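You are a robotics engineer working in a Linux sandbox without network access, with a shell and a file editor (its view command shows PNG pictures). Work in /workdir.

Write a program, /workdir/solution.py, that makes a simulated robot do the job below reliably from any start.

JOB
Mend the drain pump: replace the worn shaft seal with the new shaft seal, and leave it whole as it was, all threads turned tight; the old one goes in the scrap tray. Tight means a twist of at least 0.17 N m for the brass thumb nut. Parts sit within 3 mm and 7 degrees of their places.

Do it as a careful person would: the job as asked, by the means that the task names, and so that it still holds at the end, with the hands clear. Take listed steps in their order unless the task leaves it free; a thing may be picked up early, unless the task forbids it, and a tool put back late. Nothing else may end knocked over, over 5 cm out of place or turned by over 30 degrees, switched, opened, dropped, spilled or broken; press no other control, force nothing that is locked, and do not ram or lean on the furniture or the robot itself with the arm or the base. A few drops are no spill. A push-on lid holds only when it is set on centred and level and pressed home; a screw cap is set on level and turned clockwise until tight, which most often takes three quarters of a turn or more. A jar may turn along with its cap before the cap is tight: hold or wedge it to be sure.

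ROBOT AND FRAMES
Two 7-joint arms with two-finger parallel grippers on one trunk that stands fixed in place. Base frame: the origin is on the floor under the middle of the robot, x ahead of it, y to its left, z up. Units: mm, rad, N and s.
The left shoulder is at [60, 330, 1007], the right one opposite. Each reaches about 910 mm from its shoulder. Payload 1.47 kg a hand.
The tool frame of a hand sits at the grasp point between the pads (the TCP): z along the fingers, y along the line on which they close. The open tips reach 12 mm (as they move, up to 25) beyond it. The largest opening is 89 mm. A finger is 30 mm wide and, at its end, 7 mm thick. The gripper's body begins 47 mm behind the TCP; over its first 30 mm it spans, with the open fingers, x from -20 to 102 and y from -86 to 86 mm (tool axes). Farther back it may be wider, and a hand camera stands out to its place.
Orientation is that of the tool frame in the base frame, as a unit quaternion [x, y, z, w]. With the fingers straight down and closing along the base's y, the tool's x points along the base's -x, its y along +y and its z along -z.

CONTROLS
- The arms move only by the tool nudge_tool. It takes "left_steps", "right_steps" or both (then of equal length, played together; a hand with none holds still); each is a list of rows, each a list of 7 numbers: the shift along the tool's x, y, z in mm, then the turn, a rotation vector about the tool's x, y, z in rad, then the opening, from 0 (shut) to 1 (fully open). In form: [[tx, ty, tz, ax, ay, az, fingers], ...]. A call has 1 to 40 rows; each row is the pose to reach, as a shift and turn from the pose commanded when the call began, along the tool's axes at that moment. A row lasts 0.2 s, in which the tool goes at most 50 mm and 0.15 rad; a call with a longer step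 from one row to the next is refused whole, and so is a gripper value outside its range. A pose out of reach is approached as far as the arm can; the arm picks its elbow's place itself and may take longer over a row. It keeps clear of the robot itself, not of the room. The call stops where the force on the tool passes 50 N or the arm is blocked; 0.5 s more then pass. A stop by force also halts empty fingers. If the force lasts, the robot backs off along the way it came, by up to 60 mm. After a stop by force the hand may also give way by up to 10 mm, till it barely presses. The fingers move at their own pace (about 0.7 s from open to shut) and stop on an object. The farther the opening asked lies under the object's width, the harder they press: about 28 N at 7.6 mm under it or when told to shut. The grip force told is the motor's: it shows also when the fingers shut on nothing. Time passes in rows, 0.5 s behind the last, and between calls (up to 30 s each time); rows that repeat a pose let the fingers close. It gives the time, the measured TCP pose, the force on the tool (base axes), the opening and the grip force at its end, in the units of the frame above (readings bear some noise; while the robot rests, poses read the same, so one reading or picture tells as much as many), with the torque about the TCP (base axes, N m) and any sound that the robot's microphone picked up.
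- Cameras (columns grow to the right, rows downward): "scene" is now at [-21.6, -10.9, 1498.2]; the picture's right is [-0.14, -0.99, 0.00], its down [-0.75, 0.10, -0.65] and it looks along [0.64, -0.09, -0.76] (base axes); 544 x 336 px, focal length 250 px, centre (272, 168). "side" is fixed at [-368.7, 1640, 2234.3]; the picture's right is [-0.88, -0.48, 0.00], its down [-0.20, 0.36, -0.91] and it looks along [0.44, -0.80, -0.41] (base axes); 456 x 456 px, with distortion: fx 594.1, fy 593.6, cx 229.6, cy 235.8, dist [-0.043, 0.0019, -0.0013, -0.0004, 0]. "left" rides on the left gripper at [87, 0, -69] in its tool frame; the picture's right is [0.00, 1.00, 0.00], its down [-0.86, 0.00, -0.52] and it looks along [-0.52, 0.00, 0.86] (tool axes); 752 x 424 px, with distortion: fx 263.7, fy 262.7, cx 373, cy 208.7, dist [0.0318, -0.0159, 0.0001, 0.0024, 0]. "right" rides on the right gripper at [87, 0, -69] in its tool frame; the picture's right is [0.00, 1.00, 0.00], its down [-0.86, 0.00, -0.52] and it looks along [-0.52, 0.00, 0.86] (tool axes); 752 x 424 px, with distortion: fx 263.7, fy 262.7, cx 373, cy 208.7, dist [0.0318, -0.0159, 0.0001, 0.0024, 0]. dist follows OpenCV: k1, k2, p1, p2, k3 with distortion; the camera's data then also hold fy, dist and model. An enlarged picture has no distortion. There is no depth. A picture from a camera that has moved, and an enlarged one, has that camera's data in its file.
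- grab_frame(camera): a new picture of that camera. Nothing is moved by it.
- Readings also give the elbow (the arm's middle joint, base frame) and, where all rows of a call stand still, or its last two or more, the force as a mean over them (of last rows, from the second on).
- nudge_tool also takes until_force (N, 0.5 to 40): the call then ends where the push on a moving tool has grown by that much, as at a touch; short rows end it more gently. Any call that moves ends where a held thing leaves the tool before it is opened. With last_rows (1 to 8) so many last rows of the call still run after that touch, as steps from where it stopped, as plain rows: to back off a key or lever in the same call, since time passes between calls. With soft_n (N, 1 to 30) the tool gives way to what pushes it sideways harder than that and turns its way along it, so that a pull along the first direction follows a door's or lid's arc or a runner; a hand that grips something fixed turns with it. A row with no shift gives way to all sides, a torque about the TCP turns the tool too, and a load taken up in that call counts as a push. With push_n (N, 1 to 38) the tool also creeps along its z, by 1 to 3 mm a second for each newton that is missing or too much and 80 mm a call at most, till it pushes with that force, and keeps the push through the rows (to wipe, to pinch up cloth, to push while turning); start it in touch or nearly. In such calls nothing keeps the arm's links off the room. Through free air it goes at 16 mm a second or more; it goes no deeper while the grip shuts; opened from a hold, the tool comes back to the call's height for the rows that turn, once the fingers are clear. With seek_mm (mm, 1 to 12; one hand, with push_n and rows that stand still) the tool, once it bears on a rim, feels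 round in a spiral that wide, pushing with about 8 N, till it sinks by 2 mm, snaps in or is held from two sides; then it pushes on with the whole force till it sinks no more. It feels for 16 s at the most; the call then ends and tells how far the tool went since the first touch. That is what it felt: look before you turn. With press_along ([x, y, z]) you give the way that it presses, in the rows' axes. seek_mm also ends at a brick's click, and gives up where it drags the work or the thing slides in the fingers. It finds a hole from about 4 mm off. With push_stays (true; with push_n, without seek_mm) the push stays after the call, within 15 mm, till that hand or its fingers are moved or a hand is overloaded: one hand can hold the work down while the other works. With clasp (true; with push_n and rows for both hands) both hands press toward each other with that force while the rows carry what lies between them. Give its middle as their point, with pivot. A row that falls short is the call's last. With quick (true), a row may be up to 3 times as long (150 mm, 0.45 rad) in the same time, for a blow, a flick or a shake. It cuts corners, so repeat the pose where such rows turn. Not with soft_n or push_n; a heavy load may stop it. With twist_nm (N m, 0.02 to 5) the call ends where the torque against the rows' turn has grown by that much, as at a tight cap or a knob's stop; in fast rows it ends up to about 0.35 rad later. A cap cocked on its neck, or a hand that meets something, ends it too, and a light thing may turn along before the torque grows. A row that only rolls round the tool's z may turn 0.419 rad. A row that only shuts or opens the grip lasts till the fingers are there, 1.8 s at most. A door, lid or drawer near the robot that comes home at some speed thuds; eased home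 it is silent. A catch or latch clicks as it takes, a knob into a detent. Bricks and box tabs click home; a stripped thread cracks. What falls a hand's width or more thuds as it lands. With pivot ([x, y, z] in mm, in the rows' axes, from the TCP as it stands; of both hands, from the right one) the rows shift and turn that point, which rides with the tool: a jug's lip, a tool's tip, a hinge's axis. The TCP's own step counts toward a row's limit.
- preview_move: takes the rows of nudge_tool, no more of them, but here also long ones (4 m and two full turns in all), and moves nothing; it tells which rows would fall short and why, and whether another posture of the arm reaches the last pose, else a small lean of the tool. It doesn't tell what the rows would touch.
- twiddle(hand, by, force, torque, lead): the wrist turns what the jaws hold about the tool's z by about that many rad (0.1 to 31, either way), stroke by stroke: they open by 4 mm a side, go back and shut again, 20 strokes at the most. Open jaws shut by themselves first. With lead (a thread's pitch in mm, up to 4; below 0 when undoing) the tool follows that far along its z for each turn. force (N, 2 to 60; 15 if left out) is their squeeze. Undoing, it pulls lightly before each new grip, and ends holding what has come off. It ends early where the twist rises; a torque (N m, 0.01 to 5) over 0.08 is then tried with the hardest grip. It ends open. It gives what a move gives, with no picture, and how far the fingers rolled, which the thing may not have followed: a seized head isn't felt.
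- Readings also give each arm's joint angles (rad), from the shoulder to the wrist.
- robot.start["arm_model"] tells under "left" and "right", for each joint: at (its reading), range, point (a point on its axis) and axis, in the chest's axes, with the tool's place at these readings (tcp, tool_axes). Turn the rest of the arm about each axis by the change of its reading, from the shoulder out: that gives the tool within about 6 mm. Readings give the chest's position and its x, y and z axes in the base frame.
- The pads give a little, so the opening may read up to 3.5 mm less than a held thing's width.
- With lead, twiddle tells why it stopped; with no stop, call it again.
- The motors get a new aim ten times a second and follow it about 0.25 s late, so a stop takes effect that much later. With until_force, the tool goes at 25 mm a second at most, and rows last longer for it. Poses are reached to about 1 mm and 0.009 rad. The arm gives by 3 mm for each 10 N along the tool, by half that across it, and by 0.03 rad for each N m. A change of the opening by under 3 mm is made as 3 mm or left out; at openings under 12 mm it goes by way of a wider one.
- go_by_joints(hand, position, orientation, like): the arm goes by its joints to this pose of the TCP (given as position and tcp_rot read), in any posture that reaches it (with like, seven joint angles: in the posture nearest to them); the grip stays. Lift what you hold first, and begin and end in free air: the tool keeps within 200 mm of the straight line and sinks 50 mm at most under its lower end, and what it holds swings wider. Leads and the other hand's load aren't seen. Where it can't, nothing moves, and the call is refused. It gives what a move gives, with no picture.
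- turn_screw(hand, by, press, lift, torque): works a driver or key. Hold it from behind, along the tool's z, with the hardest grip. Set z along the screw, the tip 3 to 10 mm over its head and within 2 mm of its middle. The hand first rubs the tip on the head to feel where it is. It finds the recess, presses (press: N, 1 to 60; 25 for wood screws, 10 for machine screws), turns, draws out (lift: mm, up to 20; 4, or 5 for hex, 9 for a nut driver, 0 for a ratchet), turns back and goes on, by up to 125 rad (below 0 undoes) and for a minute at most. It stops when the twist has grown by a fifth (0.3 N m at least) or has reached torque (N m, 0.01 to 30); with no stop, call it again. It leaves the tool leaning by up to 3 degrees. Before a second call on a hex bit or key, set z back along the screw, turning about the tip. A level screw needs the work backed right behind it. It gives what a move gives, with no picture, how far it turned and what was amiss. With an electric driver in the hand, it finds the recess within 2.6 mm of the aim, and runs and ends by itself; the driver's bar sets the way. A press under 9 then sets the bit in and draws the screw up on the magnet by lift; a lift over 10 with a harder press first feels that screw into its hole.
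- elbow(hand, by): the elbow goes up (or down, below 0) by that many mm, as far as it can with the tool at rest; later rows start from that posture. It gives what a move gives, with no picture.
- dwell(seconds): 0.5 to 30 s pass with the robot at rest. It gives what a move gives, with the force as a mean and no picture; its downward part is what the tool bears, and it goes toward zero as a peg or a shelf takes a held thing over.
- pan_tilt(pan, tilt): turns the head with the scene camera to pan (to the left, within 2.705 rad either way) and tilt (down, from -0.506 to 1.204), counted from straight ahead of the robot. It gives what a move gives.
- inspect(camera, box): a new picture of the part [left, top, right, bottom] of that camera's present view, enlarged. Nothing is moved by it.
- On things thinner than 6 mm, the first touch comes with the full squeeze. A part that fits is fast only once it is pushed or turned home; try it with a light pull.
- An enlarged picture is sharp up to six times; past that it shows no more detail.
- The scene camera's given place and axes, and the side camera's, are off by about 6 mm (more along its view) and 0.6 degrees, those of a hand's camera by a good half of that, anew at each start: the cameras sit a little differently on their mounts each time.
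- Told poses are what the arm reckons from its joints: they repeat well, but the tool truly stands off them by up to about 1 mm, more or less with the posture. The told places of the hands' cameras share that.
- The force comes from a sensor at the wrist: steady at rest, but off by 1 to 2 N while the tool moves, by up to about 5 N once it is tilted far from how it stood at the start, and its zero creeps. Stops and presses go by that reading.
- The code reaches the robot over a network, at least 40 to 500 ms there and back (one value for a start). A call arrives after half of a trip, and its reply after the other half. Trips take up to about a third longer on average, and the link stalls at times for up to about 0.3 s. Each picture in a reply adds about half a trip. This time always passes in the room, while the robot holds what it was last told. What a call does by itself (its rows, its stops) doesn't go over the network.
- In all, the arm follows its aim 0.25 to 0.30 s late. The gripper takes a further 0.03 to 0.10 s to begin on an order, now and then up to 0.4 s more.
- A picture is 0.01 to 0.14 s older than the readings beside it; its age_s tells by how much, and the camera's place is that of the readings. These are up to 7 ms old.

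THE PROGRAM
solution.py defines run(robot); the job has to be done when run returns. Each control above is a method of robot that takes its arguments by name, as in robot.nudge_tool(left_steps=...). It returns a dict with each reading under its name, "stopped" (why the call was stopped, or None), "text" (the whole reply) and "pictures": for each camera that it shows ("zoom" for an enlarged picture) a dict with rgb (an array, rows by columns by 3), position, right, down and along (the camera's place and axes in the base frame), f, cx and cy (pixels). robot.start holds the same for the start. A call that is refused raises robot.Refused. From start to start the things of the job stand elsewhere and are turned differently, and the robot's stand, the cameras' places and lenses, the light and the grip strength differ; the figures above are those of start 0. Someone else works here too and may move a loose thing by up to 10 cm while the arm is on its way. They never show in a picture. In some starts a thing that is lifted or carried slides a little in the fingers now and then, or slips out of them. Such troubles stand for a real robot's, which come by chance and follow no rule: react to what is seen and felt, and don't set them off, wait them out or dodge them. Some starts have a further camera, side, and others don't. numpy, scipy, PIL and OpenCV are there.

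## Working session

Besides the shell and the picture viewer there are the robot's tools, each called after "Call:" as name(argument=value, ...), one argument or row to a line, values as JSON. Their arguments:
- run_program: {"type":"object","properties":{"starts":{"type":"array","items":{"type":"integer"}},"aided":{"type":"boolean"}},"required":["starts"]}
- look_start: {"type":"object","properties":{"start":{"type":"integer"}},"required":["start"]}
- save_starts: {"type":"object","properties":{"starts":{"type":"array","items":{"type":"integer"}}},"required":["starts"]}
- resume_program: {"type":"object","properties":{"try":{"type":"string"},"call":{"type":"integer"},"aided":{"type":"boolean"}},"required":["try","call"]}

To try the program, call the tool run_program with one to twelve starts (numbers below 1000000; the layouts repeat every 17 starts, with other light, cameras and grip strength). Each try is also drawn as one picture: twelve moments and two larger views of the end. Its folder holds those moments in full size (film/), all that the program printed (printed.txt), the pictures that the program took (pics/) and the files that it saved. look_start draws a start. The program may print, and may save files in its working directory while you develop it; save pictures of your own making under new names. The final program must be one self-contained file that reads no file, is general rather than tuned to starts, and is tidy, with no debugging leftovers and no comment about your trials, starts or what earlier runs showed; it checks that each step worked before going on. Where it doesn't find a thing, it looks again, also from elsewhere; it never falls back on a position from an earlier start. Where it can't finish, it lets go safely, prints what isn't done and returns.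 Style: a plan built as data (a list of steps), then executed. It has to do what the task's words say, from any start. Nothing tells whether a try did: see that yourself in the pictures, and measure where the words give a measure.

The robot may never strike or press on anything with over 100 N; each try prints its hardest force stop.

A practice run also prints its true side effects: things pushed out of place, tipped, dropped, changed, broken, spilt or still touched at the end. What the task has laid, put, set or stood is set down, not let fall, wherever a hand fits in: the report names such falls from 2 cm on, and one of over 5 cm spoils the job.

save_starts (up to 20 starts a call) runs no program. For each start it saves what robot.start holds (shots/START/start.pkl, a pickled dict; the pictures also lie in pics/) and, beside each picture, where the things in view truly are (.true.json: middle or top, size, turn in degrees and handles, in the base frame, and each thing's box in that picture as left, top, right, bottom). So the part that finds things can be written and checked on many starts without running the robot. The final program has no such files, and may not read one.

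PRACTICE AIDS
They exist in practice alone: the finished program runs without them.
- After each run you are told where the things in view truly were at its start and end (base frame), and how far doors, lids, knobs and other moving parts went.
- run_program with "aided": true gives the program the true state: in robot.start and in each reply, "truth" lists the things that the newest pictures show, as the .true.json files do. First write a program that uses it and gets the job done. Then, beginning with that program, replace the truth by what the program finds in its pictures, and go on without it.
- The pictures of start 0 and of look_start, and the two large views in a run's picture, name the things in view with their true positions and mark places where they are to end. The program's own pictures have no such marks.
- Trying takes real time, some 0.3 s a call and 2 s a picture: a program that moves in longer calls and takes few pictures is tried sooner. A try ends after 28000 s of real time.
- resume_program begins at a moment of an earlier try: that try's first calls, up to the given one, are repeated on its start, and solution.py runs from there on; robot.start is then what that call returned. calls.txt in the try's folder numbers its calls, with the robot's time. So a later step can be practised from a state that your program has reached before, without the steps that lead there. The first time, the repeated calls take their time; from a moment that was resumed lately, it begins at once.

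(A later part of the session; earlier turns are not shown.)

```bash
cd /workdir && ls && wc -l src/*.py && cat build.sh && cat src/a_head.py src/b_kit.py
```

```text
__pycache__
build.sh
e1.py
e2.py
e3.py
e4.py
e5.py
lib0.py
mk.sh
mont.py
pics
runs
shots
solution.py
src
src_v1
start0
tmp
tools_list.py
   74 src/a_head.py
  126 src/b_kit.py
  281 src/c_see.py
  252 src/d_arm.py
  272 src/e_job.py
  464 src/f_work.py
   54 src/z_dev.py
 1523 total
#!/bin/bash
# ./build.sh [dev]
cd /workdir; cat src/a_head.py src/b_kit.py src/c_see.py src/d_arm.py src/e_job.py src/f_work.py > solution.py
[ "$1" = dev ] && cat src/z_dev.py >> solution.py
python3 -m py_compile solution.py; wc -l solution.py
"""Mend the drain pump: strip it, swap the shaft seal, and build it up again.

The left hand does all the work on the pump. The right hand holds the loose
pump down while push fits are pulled off, and carries the seals where the left
cannot reach. Lengths are in mm, forces in N and angles in degrees.
"""
from dataclasses import dataclass
from itertools import groupby, product

import cv2
import numpy as np
from scipy.optimize import least_squares
from scipy.spatial.transform import Rotation

UP = np.array([0.0, 0.0, 1.0])


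class Trouble(Exception):
    """A step did not work."""


class Slipped(Trouble):
    """The part in the hand has left the fingers."""


def spun(angle):
    return Rotation.from_euler("z", angle, degrees=True)


def wrap(angle, period=360.0):
    return (angle + period / 2) % period - period / 2


def heading(angle):
    return np.array([np.cos(np.radians(angle)), np.sin(np.radians(angle)), 0.0])


def bearing(vector):
    return float(np.degrees(np.arctan2(vector[1], vector[0])))


def unit(vectors):
    return vectors / np.maximum(np.linalg.norm(vectors, axis=-1, keepdims=True), 1e-9)


def gap(a, b):
    """Level distance between two points."""
    return float(np.hypot(a[0] - b[0], a[1] - b[1]))


def at_height(point, z):
    return np.array([point[0], point[1], z], float)


@dataclass
class Place:
    """Where an upright thing stands: the middle of its foot, and its turn."""
    foot: np.ndarray
    yaw: float = 0.0

    def point(self, x=0.0, y=0.0, z=0.0):
        return self.foot + spun(self.yaw).apply([x, y, z])


@dataclass
class Pose:
    """How a round thing lies: its middle, and the direction from its foot to its top."""
    middle: np.ndarray
    axis: np.ndarray

    @property
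    def lean(self):
        return float(np.degrees(np.arccos(np.clip(self.axis[2], -1, 1))))


# ---------------------------------------------------------------- the kit
# An outline is an array of edge points: x, y, z from the thing's foot, the
# outward normal, and 1 where the edge shows only on the side facing the camera.

def ring(radius, z, middle=(0, 0), near_side=False):
    count = int(np.clip(3 * radius, 16, 72))
    return np.array([[*(heading(a) * radius + [*middle, z]), *heading(a), near_side]
                     for a in np.linspace(0, 360, count, endpoint=False)])


def spokes(angles, offset, span, z, count):
    """Straight edges that lie offset from the axis, one facing each of the angles."""
    return np.array([[*(heading(a) * offset + heading(a + 90) * t + z * UP), *heading(a), False]
                     for a in angles for t in np.linspace(*span, count)])


def outline_of(*edges):
    return np.vstack(edges)


# Colour tests; each channel is given as a share of the same channel of the board's wood.

def is_brassy(r, g, b):
    return (b < 0.82 * r) & (g > 0.8 * r)


def is_red(r, g, b):
    return g < 0.72 * r


def is_brown(r, g, b):
    return (g > 0.6 * r) & (g < 0.91 * r) & (b < r)


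def is_pale(r, g, b):
    return (b > 1.2 * r) & (b < 1.65 * r) & (g > 1.1)


def is_white_or_blue(r, g, b):
    return (b > 1.2 * r) & ((b > 1.35) | (b > 2.9 * r))


def is_dark(r, g, b):
    return (r < 0.5) & (b > 1.2 * r) & (b < 2 * r)


@dataclass
class Kind:
    outline: np.ndarray   # its edges when upright
    tubes: list           # its shape, as a stack of (bore radius, radius, from, to)
    colour: object
    radius: float
    rim: float            # its height outside the part that is gripped
    seat: float           # height of its foot above the board when in the pump
    mouth: float          # the same where it is caught if offered off-centre
    width: float          # between the jaws
    opening: float        # to come down round it
    tips: float           # height of the finger tips above its foot when gripped upright
    waist: float          # height on its axis at which it is gripped when it lies anyhow
    period: float = 0.0   # turn after which it fits again; 0 if it is round
    straddle: float = 0.0  # a push fit is pressed home by the finger tips at this opening

    @property
    def height(self):
        return self.tubes[-1][3]

    @property
    def girth(self):
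        return max(tube[1] for tube in self.tubes)

    def along(self, pose, height):
        return pose.middle + (height - self.height / 2) * pose.axis

    def underside(self, pose):
        """The height of its lowest point."""
        sine = np.linalg.norm(pose.axis[:2])
        return min(self.along(pose, z)[2] - radius * sine for _, radius, *ends in self.tubes for z in ends)


SQUARE = (0, 90, 180, 270)
VANES = range(0, 360, 45)
STUDS = {"left nut": (-23.0, 50.0), "right nut": (-23.0, -50.0), "far nut": (55.0, 0.0)}
FLANGE_TOP, STUD_TOP, PUMP_TOP = 48.0, 104.0, 114.0
PITCH = 1.0
TRAY_FLOOR, TRAY_RIM, TRAY_SIZE = 4.0, 24.0, (120.0, 100.0)
BOARD = (-215.0, 125.0, -330.0, 330.0)   # its x and y limits round the pump

SEAL = outline_of(ring(13, 16), ring(5.75, 16), ring(12.3, 0, near_side=True))
NUT = Kind(outline_of(ring(12.15, 16), ring(3.25, 16)), [(4.25, 7.5, 0, 5), (3, 12.3, 5, 16)], is_brassy,
           radius=12.5, rim=16, seat=92, mouth=STUD_TOP, width=24.6, opening=34, tips=2.5, waist=10.5)
KINDS = {
    **dict.fromkeys(STUDS, NUT),
    "cover": Kind(outline_of(ring(46, 38), ring(17, 60), ring(12.9, 60),
                             *[ring(r, 38, stud) for stud in STUDS.values() for r in (3.5, 7.9)]),
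                  [(40, 46, 0, 35), (12.9, 46, 35, 38), (12.9, 17, 38, 60)], is_pale,
                  radius=76, rim=38, seat=54, mouth=STUD_TOP, width=34, opening=50, tips=42.5, waist=47,
                  period=360),
    "cap": Kind(outline_of(ring(8.85, 13), ring(8.3, 0, near_side=True)),
                [(4.5, 8.8, 0, 10), (0, 8.8, 10, 13)], is_red,
                radius=9, rim=13, seat=88, mouth=98, width=18, opening=32, tips=1.8, waist=6.5, straddle=6),
    "impeller": Kind(outline_of(ring(28, 2.5), ring(11, 20), spokes(SQUARE, 4.2, (-3, 3), 20, 4),
                                spokes(VANES, 1.2, (15, 26), 14, 4), spokes(VANES, 1.2, (-15, -26), 14, 4)),
                     [(4.3, 28, 0, 3), (4.3, 11, 3, 20)], is_brassy,
                     radius=28, rim=20, seat=68, mouth=97.8, width=55.8, opening=70, tips=2, waist=3,
                     period=90, straddle=12),
    "back plate": Kind(outline_of(ring(46, 6), ring(21, 20), ring(5.8, 20), ring(46, 0, near_side=True)),
                       [(14, 46, 0, 6), (5.8, 21, 6, 20)], is_dark,
                       radius=46, rim=6, seat=48, mouth=79, width=42, opening=57, tips=9, waist=13),
    **{name: Kind(SEAL, [(5.75, 12.9, 0, 12), (5.75, 13, 12, 16)], colour,
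                  radius=13, rim=16, seat=48, mouth=98, width=25.7, opening=42, tips=7, waist=8, straddle=16)
       for name, colour in (("worn seal", is_brown), ("new seal", is_white_or_blue))},
}

MOTOR = outline_of(spokes(SQUARE, 78, (-72, 72), 8, 24), ring(65.3, FLANGE_TOP))
OPEN_PUMP = outline_of(MOTOR, *[ring(2.2, STUD_TOP, stud) for stud in STUDS.values()])
PUMP_DRUM = outline_of(ring(46, 92), ring(17, PUMP_TOP), ring(12.9, PUMP_TOP))
WHOLE_PUMP = outline_of(MOTOR, PUMP_DRUM, *[ring(r, 108, stud) for stud in STUDS.values() for r in (3.25, 12.15)])

# Upright discs (x, y, radius, top) that the hands have to keep off.
PUMP_BULK = ([(0, 0, 66, FLANGE_TOP), (0, 0, 7, 98)]
             + [(*stud, 6, STUD_TOP) for stud in STUDS.values()]
             + [(x, y, 14, 8) for x in range(-66, 67, 22) for y in range(-66, 67, 22)])
TRAY_BULK = ([(x, y, 5, TRAY_RIM) for x in range(-55, 56, 10) for y in (-47, 47)]
             + [(x, y, 5, TRAY_RIM) for x in (-57, 57) for y in range(-40, 41, 10)])
```

```bash
cd /workdir && cat src/c_see.py
```

```text
# ---------------------------------------------------------------- seeing

LENS = np.array([0.0, -38.3, -104.2])   # a hand camera's place from the TCP, in its own axes


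class View:
    """A picture with its camera. A hand camera is placed from its hand's TCP and mounting error."""

    def __init__(self, picture, tcp=None, mount=np.zeros(6)):
        self.picture, self.tcp = picture, tcp
        self.rgb = np.asarray(picture["rgb"], np.float32)
        self.origin, self.axes = self.camera(mount)
        r, g, b = np.moveaxis(self.rgb, 2, 0)
        tan = self.rgb[(r > 1.35 * b) & (g > 0.7 * r) & (r > 90)]
        self.wood = np.median(tan, axis=0) if len(tan) else np.array([210.0, 170.0, 120.0])

    def camera(self, mount):
        axes = np.array([self.picture[k] for k in ("right", "down", "along")], float)
        if self.tcp is None:
            return np.array(self.picture["position"], float), axes
        twist = Rotation.from_rotvec(mount[3:] @ axes, degrees=True)
        return self.tcp + (LENS + mount[:3]) @ axes, twist.apply(axes)

    def pixels(self, points):
        c = (points - self.origin) @ self.axes.T
        depth = np.maximum(c[..., 2], 1.0)
        x, y = np.clip(c[..., 0] / depth, -2, 2), np.clip(c[..., 1] / depth, -2, 2)
        k1, k2, p1, p2, k3 = self.picture.get("dist", np.zeros(5))
        r2 = x * x + y * y
        radial = 1 + r2 * (k1 + r2 * (k2 + r2 * k3))
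        u = x * radial + 2 * p1 * x * y + p2 * (r2 + 2 * x * x)
        v = y * radial + p1 * (r2 + 2 * y * y) + 2 * p2 * x * y
        f = self.picture["f"]
        return u * f + self.picture["cx"], v * self.picture.get("fy", f) + self.picture["cy"]

    def ray(self, u, v):
        f = self.picture["f"]
        matrix = np.array([[f, 0, self.picture["cx"]], [0, self.picture.get("fy", f), self.picture["cy"]], [0, 0, 1]])
        x, y = cv2.undistortPoints(np.array([[[u, v]]], float), matrix,
                                   np.array(self.picture.get("dist", np.zeros(5)), float))[0, 0]
        return unit(np.array([x, y, 1]) @ self.axes)

    def colours(self, points):
        """The colour seen at each point of a 2-D array of points; NaN outside."""
        u, v = self.pixels(points)
        return cv2.remap(self.rgb, (u - 0.5).astype(np.float32), (v - 0.5).astype(np.float32),
                         cv2.INTER_LINEAR, borderValue=(np.nan,) * 3)

    def plan(self, middle, half, step):
        """The level square round middle as if seen from above, indexed [x, y]."""
        ticks = np.arange(-half, half + 1) * step
        x, y = np.meshgrid(ticks, ticks, indexing="ij")
        return self.colours(np.dstack([x, y, np.zeros_like(x)]) + middle)


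def posed(outline, place, view):
    """The points and normals of an outline that the camera can see at a place."""
    points = place.foot + spun(place.yaw).apply(outline[:, :3])
    normals = spun(place.yaw).apply(outline[:, 3:6])
    facing = np.sum((view.origin - points) * normals, axis=1) > 15
    seen = facing | (outline[:, 6] == 0)
    return points[seen], normals[seen]


def edges_near(view, points, normals, reach, tangents=None):
    """For each point, how far along its normal the picture's edge lies, and how clear it is."""
    ticks = np.linspace(-reach, reach, 17)
    line = points[:, None] + ticks[:, None] * normals[:, None]
    across = (np.cross(UP, normals) if tangents is None else tangents)[:, None]
    profile = np.mean([view.colours(line + s * across) for s in (-0.5, 0, 0.5)], axis=0)
    slope = np.linalg.norm(np.gradient(profile, ticks, axis=1), axis=2)
    slope[np.isnan(slope).any(axis=1)] = 0
    k = 1 + np.argmax((slope * np.exp(-(ticks / reach) ** 2))[:, 1:-1], axis=1)
    before, peak, after = (slope[np.arange(len(k)), k + i] for i in (-1, 0, 1))
    shift = np.clip(0.5 * (after - before) / np.maximum(2 * peak - before - after, 1e-6), -1, 1)
    clear = (peak >= before) & (peak >= after)
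    return ticks[k] + shift * reach / 8, clear * peak ** 2 / (peak ** 2 + 12.0 ** 2)


def best_change(design, offsets, clarity, reach, damping):
    """The change of place that explains most edge offsets, and which of them it explains."""
    change = np.zeros(design.shape[1])
    for _ in range(5):
        weighted = design.T * clarity / (1 + ((offsets - design @ change) / (reach / 4)) ** 2)
        change = np.linalg.solve(weighted @ design + damping * np.eye(len(change)), weighted @ offsets)
    return change, clarity * (np.abs(offsets - design @ change) < 0.7)


def fit(view, outline, place, turns=False, rises=False):
    """Settle an outline on the picture's edges; gives the place and the share that fits."""
    for reach in (4.0, 4.0, 3.0) * rises + (3.0, 2.0, 1.5, 1.2):
        points, normals = posed(outline, place, view)
        offsets, clarity = edges_near(view, points, normals, reach)
        rays = points - view.origin
        parallax = -np.sum(rays * normals, axis=1) / rays[:, 2]
        lever = np.cross(points - place.foot, normals)[:, 2] * np.radians(1)
        design = np.column_stack([normals[:, :2], parallax * rises, lever * turns])
        change, matches = best_change(design, offsets, clarity, reach, 0.003)
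        place = Place(place.foot + change[:3], place.yaw + change[3])
    return place, float(matches.mean())


def search(view, outline, near, radius, yaws, count=1):
    """The places within radius of near where the outline meets most edges, best first."""
    step = 0.5 if radius <= 15 else 1.0 if radius <= 200 else 2.0
    inner = int(radius / step)
    margin = int(np.linalg.norm(outline[:, :2], axis=1).max() / step) + 2
    size = 2 * inner + 1
    strength = {}
    for z in np.unique(outline[:, 2]):
        plan = cv2.GaussianBlur(view.plan(near + z * UP, inner + margin, step), (5, 5), 0.7 / min(step, 1))
        gx, gy = (np.nan_to_num(g) for g in np.gradient(plan, step, axis=(0, 1)))
        xx, xy, yy = (np.einsum("ijk,ijk->ij", a, b) for a, b in ((gx, gx), (gx, gy), (gy, gy)))
        slopes = [np.sqrt(np.abs(c * c * xx + 2 * c * s * xy + s * s * yy))
                  for c, s, _ in (heading(22.5 * i).tolist() for i in range(8))]
        slopes = [s / (s + 10) for s in slopes]
        strength[z] = [slopes[i] - 0.7 * slopes[i - 4] for i in range(8)]
    best, best_yaw = np.full((size, size), -1.0), np.zeros((size, size))
    for yaw in yaws:
        points, normals = posed(outline, Place(near, yaw), view)
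        score = np.zeros((size, size), np.float32)
        for point, normal in zip(points - near, normals):
            i, j = np.round(point[:2] / step).astype(int) + margin
            level = min(strength, key=lambda z: abs(z - point[2]))
            score += strength[level][round(bearing(normal) / 22.5) % 8][i:i + size, j:j + size]
        score /= len(points)
        best_yaw[score > best] = yaw
        best = np.maximum(best, score)
    places = []
    for _ in range(count):
        i, j = np.unravel_index(np.argmax(best), best.shape)
        places.append(Place(near + np.array([i - inner, j - inner, 0]) * step, best_yaw[i, j]))
        cv2.circle(best, (int(j), int(i)), int(8 / step), -1.0, -1)
    return places


def spot_upright(view, kind, near):
    """An upright part close to a place in a picture, and the share of it that fits."""
    yaws = near.yaw + np.arange(-kind.period / 2, kind.period / 2, 1.5) if kind.period else [0.0]
    return fit(view, kind.outline, search(view, kind.outline, near.foot, 14, yaws)[0], kind.period > 0)


def patches(view, kind, near):
    """Rays to the patches of a picture that have a kind's colour and about its size."""
    size = kind.girth * view.picture["f"] / max((near - view.origin) @ view.axes[2], 100)
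    smooth = cv2.GaussianBlur(view.rgb, (0, 0), min(size / 12, 2))
    around = cv2.medianBlur(view.rgb.astype(np.uint8), min(2 * int(3 * size) + 1, 255))
    stands_out = (np.abs(smooth - around).max(axis=2) > 18) | (kind.girth > 20)
    mask = kind.colour(*np.moveaxis(smooth / view.wood, 2, 0)) & stands_out
    disc = cv2.getStructuringElement(cv2.MORPH_ELLIPSE, (2 * int(size / 8) + 1,) * 2)
    mask = cv2.morphologyEx(cv2.morphologyEx(mask.astype(np.uint8), cv2.MORPH_CLOSE, disc), cv2.MORPH_OPEN, disc)
    rays = []
    for contour in cv2.findContours(mask, cv2.RETR_EXTERNAL, cv2.CHAIN_APPROX_SIMPLE)[0]:
        moments = cv2.moments(cv2.convexHull(contour))
        if moments["m00"] > 0.3 * size ** 2 and 0.45 < cv2.minEnclosingCircle(contour)[1] / size < 2.2:
            rays.append(view.ray(moments["m10"] / moments["m00"] + 0.5, moments["m01"] / moments["m00"] + 0.5))
    return rays


def sightings(views, kind, near):
    """The points at which two pictures both show such a patch, the nearest first."""
    first, second = views
    points = []
    for p, q in product(patches(first, kind, near), patches(second, kind, near)):
        s, t = np.linalg.lstsq(np.column_stack([p, -q]), second.origin - first.origin, rcond=None)[0]
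        a, b = first.origin + s * p, second.origin + t * q
        if np.linalg.norm(a - b) < 4 + 0.4 * kind.girth:
            points.append((a + b) / 2)
    return sorted(points, key=lambda point: np.linalg.norm(point - near))


def visible_edges(kind, pose, eye):
    """Points on the edges of a part that can be seen from eye, and the edges' directions."""
    foot, tubes = kind.along(pose, 0), np.array(kind.tubes, float)
    side = unit(np.cross(pose.axis, eye - foot))
    front = np.cross(side, pose.axis)
    points, tangents = [], []
    for bore, radius, low, high in tubes:
        for r, z in product((bore, radius), (low, high)):
            angles = np.linspace(0, 2 * np.pi, int(min(3 * r, 48)), endpoint=False)[:, None]
            points.append(z * pose.axis + r * (np.cos(angles) * front + np.sin(angles) * side))
            tangents.append(np.cos(angles) * side - np.sin(angles) * front)
        cosine = radius / max((eye - foot) @ front, radius)
        levels = np.arange(low + 1, high, max(2, (high - low) / 8))[:, None]
        for sine in np.sqrt(1 - cosine ** 2) * np.array([-1, 1]):
            points.append(levels * pose.axis + radius * (cosine * front + sine * side))
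            tangents.append(np.tile(pose.axis, (len(levels), 1)))
    points, tangents = np.vstack(points), np.vstack(tangents)
    sight = points[:, None] + np.geomspace(0.6, 2.2 * kind.girth, 14)[:, None] * unit(eye - foot - points)[:, None]
    z = (sight @ pose.axis)[..., None]
    r = np.linalg.norm(sight - z * pose.axis, axis=2, keepdims=True)
    inside = (r > tubes[:, 0] + 0.1) & (r < tubes[:, 1] - 0.1) & (z >= tubes[:, 2]) & (z <= tubes[:, 3])
    seen = ~inside.any(axis=(1, 2))
    return foot + points[seen], tangents[seen]


def fit_pose(views, kind, pose, reaches):
    """Settle a part, lying any way, on the edges of several pictures; gives its pose and the matches."""
    for reach in reaches:
        terms = []
        for view in views:
            points, tangents = visible_edges(kind, pose, view.origin)
            normals = unit(np.cross(tangents, view.origin - points))
            design = np.hstack([normals, np.cross(points - pose.middle, normals) / kind.girth])
            terms.append((design, *edges_near(view, points, normals, reach, tangents)))
        change, matches = best_change(*map(np.concatenate, zip(*terms)), reach, 0.05)
        pose = Pose(pose.middle + change[:3], Rotation.from_rotvec(change[3:] / kind.girth).apply(pose.axis))
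    return pose, matches


def spot_pose(views, kind, middle):
    """The pose near a point that explains most edges, and the share of it that fits."""
    def best(poses, reaches, count):
        fits = [fit_pose(views, kind, pose, reaches) for pose in poses]
        return sorted(fits, key=lambda f: -np.sum(f[1] - 0.3))[:count]

    wide = (kind.girth / 13) ** 0.7 * np.array([5, 4, 3])
    axes = [np.sqrt(1 - z * z) * heading(137.5 * i) + z * UP for i, z in enumerate(np.linspace(-1, 1, 80))]
    poses = [pose for pose, _ in best([Pose(middle, axis) for axis in axes], wide, 12)]
    poses += [Pose(pose.middle + shift * pose.axis, -pose.axis) for pose in poses[:5] for shift in (-5, 0, 5)]
    pose, matches = best(poses, (wide[2], wide[2], 2, 2, 1.5, 1.2), 1)[0]
    return pose, float(matches.mean())


def spot_pump(view, middle, heights):
    """The whole pump in a wide picture, trying the board at several heights."""
    fits = []
    for z in heights:
        for drum in search(view, PUMP_DRUM, at_height(middle, z), 260, [0.0], 2):
            if fit(view, PUMP_DRUM, drum, rises=True)[1] > 0.35:
                guess = search(view, WHOLE_PUMP, drum.foot, 16, np.arange(-180, 180, 4))[0]
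                fits.append(fit(view, WHOLE_PUMP, guess, turns=True, rises=True))
    return max(fits, key=lambda f: f[1], default=(None, 0.0))


def spot_tray(view, near, radius):
    """The red tray's place, and the share of it that shows."""
    plan = cv2.GaussianBlur(view.plan(near + 0.75 * TRAY_RIM * UP, radius, 1.0), (5, 5), 1.0)
    red = (plan[..., 0] > 1.7 * plan[..., 1] + 5).astype(np.uint8)
    blobs = cv2.findContours(red, cv2.RETR_EXTERNAL, cv2.CHAIN_APPROX_SIMPLE)[0]
    if not blobs:
        return None, 0.0
    blob = max(blobs, key=cv2.contourArea)
    corners = cv2.boxPoints(cv2.minAreaRect(blob))[:, ::-1] - radius
    long_side = max(corners[1] - corners[0], corners[2] - corners[1], key=np.linalg.norm)
    place = Place(near + [*corners.mean(axis=0), 0], bearing(long_side))
    return place, cv2.contourArea(cv2.convexHull(blob)) / np.prod(TRAY_SIZE)


def calibrate(views, place):
    """The camera's mounting error and the pump's place that reconcile views from several sides."""
    mount = np.zeros(6)
    places = [fit(v, WHOLE_PUMP, search(v, WHOLE_PUMP, place.foot, 20, [place.yaw])[0], True, True)[0]
              for v in views]
    for reach in (2.0, 2.0, 1.5, 1.2):
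        sightings = []
        for view, seen_at in zip(views, places):
            points, normals = posed(WHOLE_PUMP, seen_at, view)
            offsets, clarity = edges_near(view, points, normals, reach)
            rays = (points + offsets[:, None] * normals - view.origin) @ view.axes.T
            back = spun(-seen_at.yaw)
            sightings.append((view, rays, back.apply(points - seen_at.foot), back.apply(normals), clarity))

        def misfit(x):
            foot, misses = at_height(x[6:8], place.foot[2]), [x[:3] / 20, x[3:6] / 0.8]
            for view, rays, own, normals, clarity in sightings:
                origin, axes = view.camera(x[:6])
                rays, points = rays @ axes, foot + spun(x[8]).apply(own)
                hits = origin + rays * ((points[:, 2] - origin[2]) / rays[:, 2])[:, None]
                misses.append(clarity * np.sum((hits - points) * spun(x[8]).apply(normals), axis=1))
            return np.concatenate(misses)

        x = np.concatenate([mount, place.foot[:2], [place.yaw]])
        x = least_squares(misfit, x, loss="soft_l1", f_scale=0.5).x
        x = least_squares(misfit, x, loss="cauchy", f_scale=0.3).x
        mount, place = x[:6], Place(at_height(x[6:8], place.foot[2]), x[8])
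        views = [View(v.picture, v.tcp, mount) for v in views]
        places = [place] * len(views)
    return mount, place, min(fit(v, WHOLE_PUMP, place)[1] for v in views)
```

```bash
cd /workdir && cat src/d_arm.py
```

```text
# ---------------------------------------------------------------- one arm

DOWN = Rotation.from_quat([0, 1, 0, 0])
FULL_OPENING = 88.8
POSTURES = {"left": [0.65, -0.35, -0.25, 2.0, -0.1, 1.45, 0.0],
            "right": [1.0, -0.4, -0.35, 2.0, -0.1, 1.5, 0.0]}
WRIST_BEHIND, WRIST_ASIDE, ARM_LENGTH = 247.0, 76.0, 648.8
ROLL_LIMIT = 163.0
STIFFNESS = 1.5   # N per mm that the aim lies past a contact


def facing(yaw, tilt=0.0):
    """Fingers down. The camera is on the far side at yaw 180; tilt swings the fingers toward it."""
    return spun(yaw) * DOWN * Rotation.from_euler("y", tilt, degrees=True)


def tip_length(opening):
    return float(np.interp(opening, [0, 10, 25, 40, 60, 89], [24.3, 25, 25, 23.9, 21.2, 12.2]))


def tips_at(point, yaw, tilt, opening):
    """The TCP that puts the finger tips over a point, their lowest corner at its height."""
    corner = 15 * abs(np.sin(np.radians(tilt)))
    return point + corner * UP - facing(yaw, tilt).apply([0, 0, tip_length(opening)])


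def hand_shape(opening):
    """Points on the underside of the gripper, in its tool frame."""
    half, tip = opening / 2, tip_length(opening)
    finger = [(half, tip), (half + 8, tip), (half + 15, tip - 15), (half + 24, -10), (half + 40, -35)]
    points = [(x, s * y, z) for x in (-15, 0, 15) for s in (-1, 1) for y, z in finger]
    for z, back in ((-47, -20), (-77, -48)):
        points += [(x, y, z) for x in np.linspace(back, 104, 7) for y in np.linspace(-half - 42, half + 42, 7)]
    return np.array(points, float)


@dataclass
class Load:
    """A part in a hand: its foot in the tool frame, and its turn from the hand's yaw."""
    name: str
    kind: Kind
    foot: np.ndarray
    yaw: float


class Arm:
    """Moves one hand. Rows count from the commanded pose, so that pose (the aim) is tracked here."""

    def __init__(self, robot, side, latest):
        self.robot, self.side, self.latest = robot, side, latest
        self.shoulder = np.add(latest["chest position"], robot.start["arm_model"][side]["point"][0])
        self.mount = np.zeros(6)
        self.jaws = min(self.width, FULL_OPENING)
        self.load = None
        self.tare = np.zeros(3)
        self.heard = []
        self.resync()

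    def reading(self, name):
        return self.latest[f"{self.side}_{name}"]

    @property
    def position(self):
        return np.array(self.reading("position"), float)

    @property
    def rotation(self):
        return Rotation.from_quat(self.reading("tcp_rot"))

    @property
    def width(self):
        return self.reading("grip_width")

    @property
    def force(self):
        return np.array(self.latest.get(f"{self.side}_mean force", self.reading("contact_force")), float)

    @property
    def roll(self):
        """The wrist's angle from the middle of its range, anticlockwise from above."""
        return np.degrees(self.reading("joint angles")[6]) * (1 if self.side == "left" else -1)

    @property
    def contorted(self):
        """The upper arm has swivelled round, which cuts the arm's reach."""
        return abs(self.reading("joint angles")[2]) > 1.0

    @property
    def yaw(self):
        return bearing(self.aim_rotation.apply([0, 1, 0])) - 90

    @property
    def tilt(self):
        return float(np.degrees(np.arcsin(self.aim_rotation.apply(UP) @ heading(self.yaw + 180))))

    @property
    def carried(self):
        """Where the held part is."""
        return Place(self.position + self.rotation.apply(self.load.foot), self.yaw + self.load.yaw)

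    def outward(self, point):
        """The yaw that puts the camera on the side away from the shoulder."""
        return bearing(point - self.shoulder) + 180

    def spare_reach(self, position, rotation):
        along = rotation.apply(UP)
        wrist = position - WRIST_BEHIND * along - self.shoulder
        return ARM_LENGTH - np.hypot(wrist @ along, np.linalg.norm(np.cross(wrist, along)) - WRIST_ASIDE)

    def resync(self):
        self.aim, self.aim_rotation, self.doubt = self.position, self.rotation, 0.15

    def call(self, control, **arguments):
        reply = getattr(self.robot, control)(**arguments)
        if f"{self.side}_position" in reply:
            self.latest.clear()
            self.latest.update(reply)
        self.heard += [line for line in reply["text"].splitlines() if line.startswith("heard")]
        return reply

    def send(self, rows, **options):
        """Plays rows of (shift, turn, opening); gives why they were stopped, if they were."""
        steps = [[*map(float, shift), *map(float, turn), min(1.0, float(jaws) / FULL_OPENING)]
                 for shift, turn, jaws in rows]
        stopped = self.call("nudge_tool", **{f"{self.side}_steps": steps}, **options)["stopped"]
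        shift, turn, self.jaws = rows[-1]
        path = self.aim_rotation.apply(shift)
        if not stopped:
            self.aim, self.aim_rotation = self.aim + path, self.aim_rotation * Rotation.from_rotvec(turn)
        elif "row's line" in stopped and path.any():
            self.aim = self.aim + path * ((self.position - self.aim) @ path) / (path @ path)
        else:
            self.resync()
        if self.load and (self.width < self.load.kind.width - 6 or "left the tool" in (stopped or "")):
            name, self.load = self.load.name, None
            raise Slipped(f"the {name} slipped out of the fingers")
        return stopped

    def shift(self, by, step=40.0, still=1, **options):
        """A straight move without turning."""
        count = max(1, int(np.ceil(np.linalg.norm(by) / step)))
        by = self.aim_rotation.inv().apply(by)
        rows = [(by * min(i / count, 1), np.zeros(3), self.jaws) for i in range(1, count + still + 1)]
        return self.send(rows, **options)

    def set_jaws(self, opening):
        self.send([(np.zeros(3), np.zeros(3), opening)] * 3)

    def swing_rows(self, angle, axis, jaws, rise=0.0, step=23.0):
        """Rows that turn the hand about an upright axis, or roll it if axis is None."""
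        back = self.aim_rotation.inv()
        upright = -UP if axis is None else back.apply(UP)
        lever = np.zeros(3) if axis is None else at_height(self.aim - axis, 0)
        count = max(1, int(np.ceil(abs(angle) / step)))
        return [(back.apply(spun(a).apply(lever) - lever) + rise * upright, np.radians(a) * upright, jaws)
                for a in np.linspace(0, angle, count + 1)[0 if rise else 1:]]

    def turn_to(self, yaw, position):
        """The turn that gives a yaw at a position and keeps the wrist within its range."""
        turn = wrap(yaw - self.yaw)
        roll_now = self.roll + wrap(self.yaw - self.outward(self.aim) - self.roll)
        roll_then = wrap(yaw - self.outward(position))
        return turn + 360 * round((roll_then - roll_now - turn) / 360)

    def travel(self, position, yaw=None, tilt=None, jaws=None):
        if not self.reaches(position, yaw, tilt, jaws):
            raise Trouble(f"the {self.side} hand cannot get to {np.round(position)}")

    def reaches(self, position, yaw=None, tilt=None, jaws=None):
        """Goes straight through free air to a pose; tells whether it got there."""
        tilt = self.tilt if tilt is None else tilt
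        jaws = self.jaws if jaws is None or self.load else jaws
        keep_roll = yaw is None
        yaw = self.yaw if keep_roll else yaw
        for _ in range(4):
            turn = wrap(yaw - self.yaw) if keep_roll else self.turn_to(yaw, position)
            if abs(turn) > 90 and abs(self.tilt) < 1 and not self.load:
                self.send(self.swing_rows(turn - np.sign(turn) * 45, None, self.jaws))
                turn = wrap(yaw - self.yaw)
            self.glide(position, turn, tilt, jaws)
            miss, twist = self.position - self.aim, self.rotation * self.aim_rotation.inv()
            if np.linalg.norm(self.position - position) < 1.7 and twist.magnitude() < 0.025:
                gain = self.doubt / (self.doubt + 0.12)
                self.aim = self.aim + gain * miss
                self.aim_rotation = Rotation.from_rotvec(gain * twist.as_rotvec()) * self.aim_rotation
                self.doubt *= 1 - gain
                return True
            self.resync()
        return False

    def glide(self, position, turn, tilt, jaws):
        start, yaw, lean = self.aim, self.yaw, self.tilt
        length = np.linalg.norm(position - start)
        count = int(np.ceil(max(1, length / 40, np.hypot(turn, tilt - lean) / 7.5)))
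        poses = [(start + s * (position - start), facing(yaw + s * turn, lean + s * (tilt - lean)))
                 for s in np.linspace(0, 1, count + 1)[1:]]
        poses.append(poses[-1])
        self.doubt += 0.004 + (0.002 * length) ** 2
        for first in range(0, len(poses), 22):
            back = self.aim_rotation.inv()
            stopped = self.send([(back.apply(p - self.aim), (back * r).as_rotvec(), jaws)
                                 for p, r in poses[first:first + 22]])
            if stopped:
                raise Trouble(f"the {self.side} hand was stopped on its way: {stopped}")

    def zero_force(self):
        self.shift(np.zeros(3), still=2)
        self.tare = self.force

    def bear(self, way, limit, force):
        """Pushes down (way -1) or pulls up (+1), giving way sideways, until the TCP
        passes the height limit or meets the force. Tells whether it met the force."""
        for _ in range(45):
            felt = self.force - self.tare
            missing = force + way * felt[2]
            if missing < 1:
                return True
            if way * (self.position[2] - limit) >= 0:
                return False
            aside = np.clip(0.35 * felt[:2], -1.5, 1.5)
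            self.shift(np.array([*aside, way * np.clip(missing / STIFFNESS, 1, 4.5)]), still=2)
        raise Trouble(f"the {self.side} hand makes no headway")

    def feel_down(self, limit, force):
        """Sinks gently to a touch, then bears on with a force. Tells whether it met that force."""
        depth = self.aim[2] - limit
        if depth > 0 and self.shift(-depth * UP, step=max(2.5, depth / 38), still=0, until_force=3):
            self.shift(-1.5 * UP, still=2)
        return self.bear(-1, limit + 1, force)

    def relax(self):
        """Takes the load off the hand where it stands."""
        self.shift(self.position - self.aim, step=10, still=2)

    def grab(self):
        picture = self.call("grab_frame", camera=self.side)["pictures"][self.side]
        return View(picture, self.position, self.mount)

    def zoom(self, foot, radius, height):
        """An enlarged picture of an upright cylinder of space."""
        wide = self.grab()
        rows, columns = wide.rgb.shape[:2]
        u, v = wide.pixels(foot + outline_of(ring(radius, 0), ring(min(radius, 72), height))[:, :3])
        top = np.clip(min(v.min(), v.mean() - 60), 0, rows - 120)
        left = np.clip(min(u.min(), u.mean() - 60), 0, columns - 120)
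        box = [left, top, np.clip(u.max(), left + 120, columns), np.clip(v.max(), top + 120, rows)]
        picture = self.call("inspect", camera=self.side, box=[int(edge) for edge in box])["pictures"]["zoom"]
        view = View({**picture, "rgb": cv2.GaussianBlur(picture["rgb"], (0, 0), 0.7)}, self.position, self.mount)
        view.wood = wide.wood
        return view
```

```bash
cd /workdir && cat src/e_job.py
```

```text
# ---------------------------------------------------------------- the job

BENCH_HEIGHTS = range(695, 790, 15)
FIRST_LOOKS = [(640, 60), (640, 220), (620, -100), (500, 60)]
SWEEP = [(-20, -170), (-140, -190), (-140, -20), (-20, 170), (-140, 190),
         (10, -310), (-150, -330), (10, 310), (-150, 330), (60, 0)]
PARKING = {"left nut": (-175, 135), "right nut": (-175, 195), "far nut": (-175, 255), "cover": (30, 255),
           "cap": (-80, 270), "impeller": (-110, 205), "back plate": (-40, 140)}
HAND_OVER_X = -135
CLEARANCE = 10.0
TILTS = (0, 5, 10, 15, 20, 25)
# Tilt of the hand and half of its stroke on a nut: the farther off the nut, the shorter the stroke.
STROKES = [(0, ROLL_LIMIT), (10, 65), (12, 58), (15, 50), (15, 42), (20, 42), (20, 32), (25, 28)]
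SEATED_TWIST, FULL_TWIST, PROOF_TWISTS = 0.15, 0.33, (0.24, 0.19)


class Job:
    def __init__(self, robot):
        latest = dict(robot.start)
        self.robot = robot
        self.left, self.right = Arm(robot, "left", latest), Arm(robot, "right", latest)
        self.pump = self.tray = None
        self.fitted = set(KINDS) - {"new seal"}
        self.loose = {}        # where parts stand on the board
        self.last_held = {}    # where a hand last was with each part
        self.pinned = False    # whether the right hand holds the pump down

    @property
    def board(self):
        return self.pump.foot[2]

    @property
    def home_yaw(self):
        return self.pump.yaw + 180

    def seat_of(self, name):
        return Place(self.pump.point(*STUDS.get(name, (0, 0)), KINDS[name].seat), self.pump.yaw)

    # ---- getting about

    def clear_height(self, kind=None):
        """The TCP's height at which the hand, holding a kind of part, passes over the pump."""
        top = STUD_TOP if kind is KINDS["cover"] else PUMP_TOP
        return self.board + top + 37 + (kind.tips if kind else 0)

    def rise(self, arm):
        if self.pump and arm.position[2] < self.clear_height() - 3:
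            arm.reaches(self.within_reach(arm, at_height(arm.aim, self.clear_height()), arm.aim_rotation, 1))
            if arm.position[2] < self.clear_height() - 10:
                raise Trouble(f"the {arm.side} hand cannot rise")

    def make_way(self, arm):
        """Gets the other arm out of the way, unless it is holding the pump."""
        if arm is self.right:
            self.unpin()
            self.rest(self.left)
        elif not self.pinned:
            self.rest(self.right)

    @staticmethod
    def within_reach(arm, position, rotation, margin=10):
        while arm.spare_reach(position, rotation) < margin and gap(position, arm.shoulder) > 300:
            position = position + 2 * heading(arm.outward(position))
        return position

    @staticmethod
    def resting_place(arm):
        return arm.shoulder + [370, 60 * np.sign(arm.shoulder[1]), 30]

    def rest(self, arm):
        place = self.resting_place(arm)
        if np.linalg.norm(arm.position - place) > 20:
            self.rise(arm)
            if not arm.reaches(place, arm.outward(place), 0) or arm.contorted:
                self.straighten(arm)

    def straighten(self, arm):
        """Gives an arm, at its resting place, the posture in which it reaches far and rolls either way."""
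        place = self.resting_place(arm)
        if self.pump:
            arm.reaches(place)
        arm.call("go_by_joints", hand=arm.side, position=place.tolist(),
                 orientation=facing(arm.outward(place)).as_quat().tolist(), like=POSTURES[arm.side])
        arm.resync()
        arm.travel(place, arm.outward(place), 0)

    def hover(self, arm, position, yaw, tilt, jaws=None):
        """Takes an empty hand over the top of everything to above a position."""
        self.rise(arm)
        self.make_way(arm)
        position = at_height(position, max(position[2], self.clear_height() if self.pump else 0))
        if not arm.reaches(position, yaw, tilt, jaws) or arm.contorted:
            self.straighten(arm)
            arm.travel(position, yaw, tilt, jaws)

    def bulk(self, without=None):
        """All that stands on the board, as rows of x, y, radius and top."""
        things = [(self.pump, PUMP_BULK)] + ([(self.tray, TRAY_BULK)] if self.tray else [])
        for name, place in {**{name: self.seat_of(name) for name in self.fitted}, **self.loose}.items():
            if name != without:
                kind = KINDS[name]
                things.append((place, [(0, 0, kind.radius, kind.rim), (0, 0, kind.width / 2, kind.height)]))
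        return np.array([[*place.point(x, y)[:2], radius, place.foot[2] + top]
                         for place, discs in things for x, y, radius, top in discs])

    def headroom(self, arm, foot, yaw, bulk):
        """The lowest height of its foot at which the held part, and the hand, pass over a point."""
        kind = arm.load.kind
        hand = facing(yaw, arm.tilt).apply(hand_shape(kind.width) - arm.load.foot)
        points = np.vstack([np.zeros(3), hand])[:, None]
        margins = np.array([kind.radius + 6] + [12] * len(hand))[:, None]
        over = np.linalg.norm(foot[:2] + points[..., :2] - bulk[:, :2], axis=2) < bulk[:, 2] + margins
        return CLEARANCE + np.max((bulk[:, 3] - points[..., 2])[over], initial=self.board)

    def carry(self, arm, foot, yaw):
        """Takes the held part straight to above a point, no higher than it has to be on each stretch."""
        start, turn, bulk = arm.carried.foot, arm.turn_to(yaw, foot), self.bulk()
        shares = np.linspace(0, 1, int(max(gap(start, foot), abs(turn)) / 5) + 2)
        way = [(start + s * (foot - start), arm.yaw + s * turn) for s in shares]
        needs = np.array([self.headroom(arm, *pose, bulk) for pose in way])
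        needs = np.minimum(np.maximum.accumulate(needs), np.maximum.accumulate(needs[::-1])[::-1])
        heights = np.maximum(needs[:-1], needs[1:])
        levels = np.digitize(heights - self.board, (20, 45))
        heights = [heights[levels == level].max() for level in levels]
        first = 0
        for height, stretch in groupby(heights):
            last = first + len(list(stretch))
            for point, point_yaw in (way[first], way[last]):
                arm.travel(at_height(point, height) - facing(point_yaw, arm.tilt).apply(arm.load.foot), point_yaw)
            first = last

    def room(self, arm, kind, foot, yaw, tilt, bulk):
        """How far the hand keeps off other things when it is round a part; below 0 if out of reach."""
        rotation = facing(yaw, tilt)
        tcp = tips_at(foot + kind.tips * UP, yaw, tilt, kind.width)
        if min(arm.spare_reach(p, rotation) for p in (tcp, at_height(tcp, self.clear_height(kind)))) < 8:
            return -1.0
        points = (tcp + rotation.apply(hand_shape(kind.opening)))[:, None]
        beside = np.linalg.norm(points[..., :2] - bulk[:, :2], axis=2) - bulk[:, 2]
        return float(np.maximum(beside, points[..., 2] - bulk[:, 3]).min())

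    def stance(self, arm, name, place, least_tilt=0, most_tilt=25):
        """The best yaw and tilt to take or leave a part with, or None."""
        kind, bulk = KINDS[name], self.bulk(name)
        usual = place.yaw + 180 if kind.period else self.home_yaw if arm is self.left else arm.outward(place.foot)
        turns = range(-180, 180, 90 if kind.period == 90 else 15)
        options = []
        for tilt in [t for t in {least_tilt, *TILTS} if least_tilt <= t <= max(most_tilt, least_tilt)]:
            for turn in turns:
                if abs(wrap(usual + turn - arm.outward(place.foot))) < 135:
                    room = self.room(arm, kind, place.foot, usual + turn, tilt, bulk)
                    if room > 2:
                        options.append((abs(turn) / 30 + tilt / 4 + max(0, 12 - room), usual + turn, tilt))
        return min(options)[1:] if options else None

    def free_spot(self, arm, name, yaw):
        """The free place on the board nearest to where a part is meant to wait."""
        kind, bulk = KINDS[name], self.bulk(name)
        x0, x1, y0, y1 = np.add(BOARD, np.array([1, -1, 1, -1]) * (kind.radius + 12))
        steps = np.arange(-300, 301, 10)
        users = (self.left,) if name in PARKING else (self.left, self.right)
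        wanted = PARKING.get(name, (HAND_OVER_X, -self.pump.foot[1]))
        options = []
        for x, y in np.add(wanted, list(product(steps, steps))):
            if x0 <= x <= x1 and y0 <= y <= y1:
                foot = self.pump.point(x, y)
                free = np.min(np.linalg.norm(bulk[:, :2] - foot[:2], axis=1) - bulk[:, 2]) - kind.radius
                if free > 7:
                    options.append((gap((x, y), wanted) + 8 * max(0, 20 - free), foot))
        for _, foot in sorted(options, key=lambda option: option[0]):
            if (not self.in_tray(foot) and self.room(arm, kind, foot, yaw, arm.tilt, bulk) > 6
                    and all(self.stance(user, name, Place(foot, self.pump.yaw), 0, 0 if user is self.left else 10)
                            for user in users)):
                return foot
        raise Trouble(f"there is no room for the {name}")

    def in_tray(self, point):
        return self.tray is not None and all(
            np.abs(spun(-self.tray.yaw).apply(point - self.tray.foot)[:2]) < np.array(TRAY_SIZE) / 2 - 8)

    # ---- looking

    def look_over(self, arm, middle):
        """A wide picture from high above a point of the board."""
        yaw = arm.outward(middle)
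        position = self.within_reach(arm, middle + 100 * heading(yaw) + 235 * UP, facing(yaw, 25))
        self.hover(arm, position, yaw, 25, 0)
        return arm.grab()

    def look_at(self, arm, foot, radius, height, jaws=None):
        """An enlarged picture from just above a thing."""
        yaw = self.home_yaw if arm is self.left else arm.outward(foot)
        back = np.clip(80 - radius, 15, 55) * heading(yaw)
        position = at_height(foot + back, max(self.clear_height(), foot[2] + height + 70))
        tilt = 0 if arm.spare_reach(position, facing(yaw)) > 5 else 15
        self.hover(arm, self.within_reach(arm, position, facing(yaw, tilt), 5), yaw, tilt, jaws)
        return arm.zoom(foot, radius + 18, height)

    def sweep(self, first=None):
        """Wide pictures of the whole board, beginning round a point; gives (picture, its middle)."""
        middles = [self.pump.point(x, y) for x, y in SWEEP]
        if first is not None:
            middles = [at_height(first, self.board)] + sorted(middles, key=lambda m: gap(m, first))
        for middle in middles:
            arm = self.right if middle[1] < self.pump.foot[1] - 60 else self.left
            yield self.look_over(arm, middle), middle

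    def locate_pump(self):
        """Measures the pump anew: it is not fixed to the board."""
        outline = WHOLE_PUMP if self.fitted >= {"cover", *STUDS} else OPEN_PUMP
        close = True
        for _ in range(5):
            if close:
                view = self.look_at(self.left, self.pump.foot, 95, PUMP_TOP, FULL_OPENING)
            else:
                self.unpin()
                view = self.look_over(self.left, self.pump.foot)
            guess = search(view, OPEN_PUMP, self.pump.foot, 120, self.pump.yaw + np.arange(-42, 43, 3))[0]
            place, share = fit(view, outline, guess, turns=True)
            settled, close = close and gap(place.foot, self.pump.foot) < 12, share > 0.2
            if close:
                self.pump = place
                if settled:
                    return
        raise Trouble("the pump is not to be seen")

    def locate_tray(self):
        for view, middle in self.sweep(self.tray and self.tray.foot):
            place, share = spot_tray(view, middle, 260)
            if share > 0.85:
                self.tray = place
                return view
        raise Trouble("the scrap tray is not to be seen")

    def sightings(self, name, first=None):
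        """Rough places, not taken by other parts, where wide pictures show a part."""
        for view, middle in self.sweep(first):
            for place, share in spot_parts(view, KINDS[name], Place(middle, self.pump.yaw), 170):
                taken = [other.foot for key, other in self.loose.items() if key != name]
                if share > 0.42 and gap(place.foot, self.pump.foot) > 75 and all(
                        gap(place.foot, foot) > 15 for foot in taken):
                    yield place

    def find(self, name, arm=None):
        """Where exactly a loose part stands; searches the board if it is not where it was left."""
        kind = KINDS[name]

        def confirm(guess):
            viewer = arm or self.left
            if gap(guess.foot, viewer.shoulder) > 790:
                viewer = self.right if viewer is self.left else self.left
            view = self.look_at(viewer, guess.foot, kind.radius, kind.height, kind.opening)
            return [place for place, share in spot_parts(view, kind, guess, 14) if share > 0.45]

        expected = self.loose.pop(name, None)
        found = confirm(expected) if expected else []
        if not found:
            first = expected.foot if expected else self.last_held.get(name)
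            found = next(filter(None, map(confirm, self.sightings(name, first))), None)
        if not found:
            raise Trouble(f"the {name} is not to be seen")
        self.loose[name] = found[0]
        return found[0]

    def sits_true(self, arm):
        """Whether the part still sits in the fingers as it was taken."""
        kind, place = arm.load.kind, arm.carried
        view = arm.zoom(place.foot, kind.radius + 8, kind.height)
        seen, share = fit(view, kind.outline, place, turns=kind.period > 0)
        return share > 0.2 and gap(seen.foot, place.foot) < 1.8 and abs(seen.yaw - place.yaw) < 2
```

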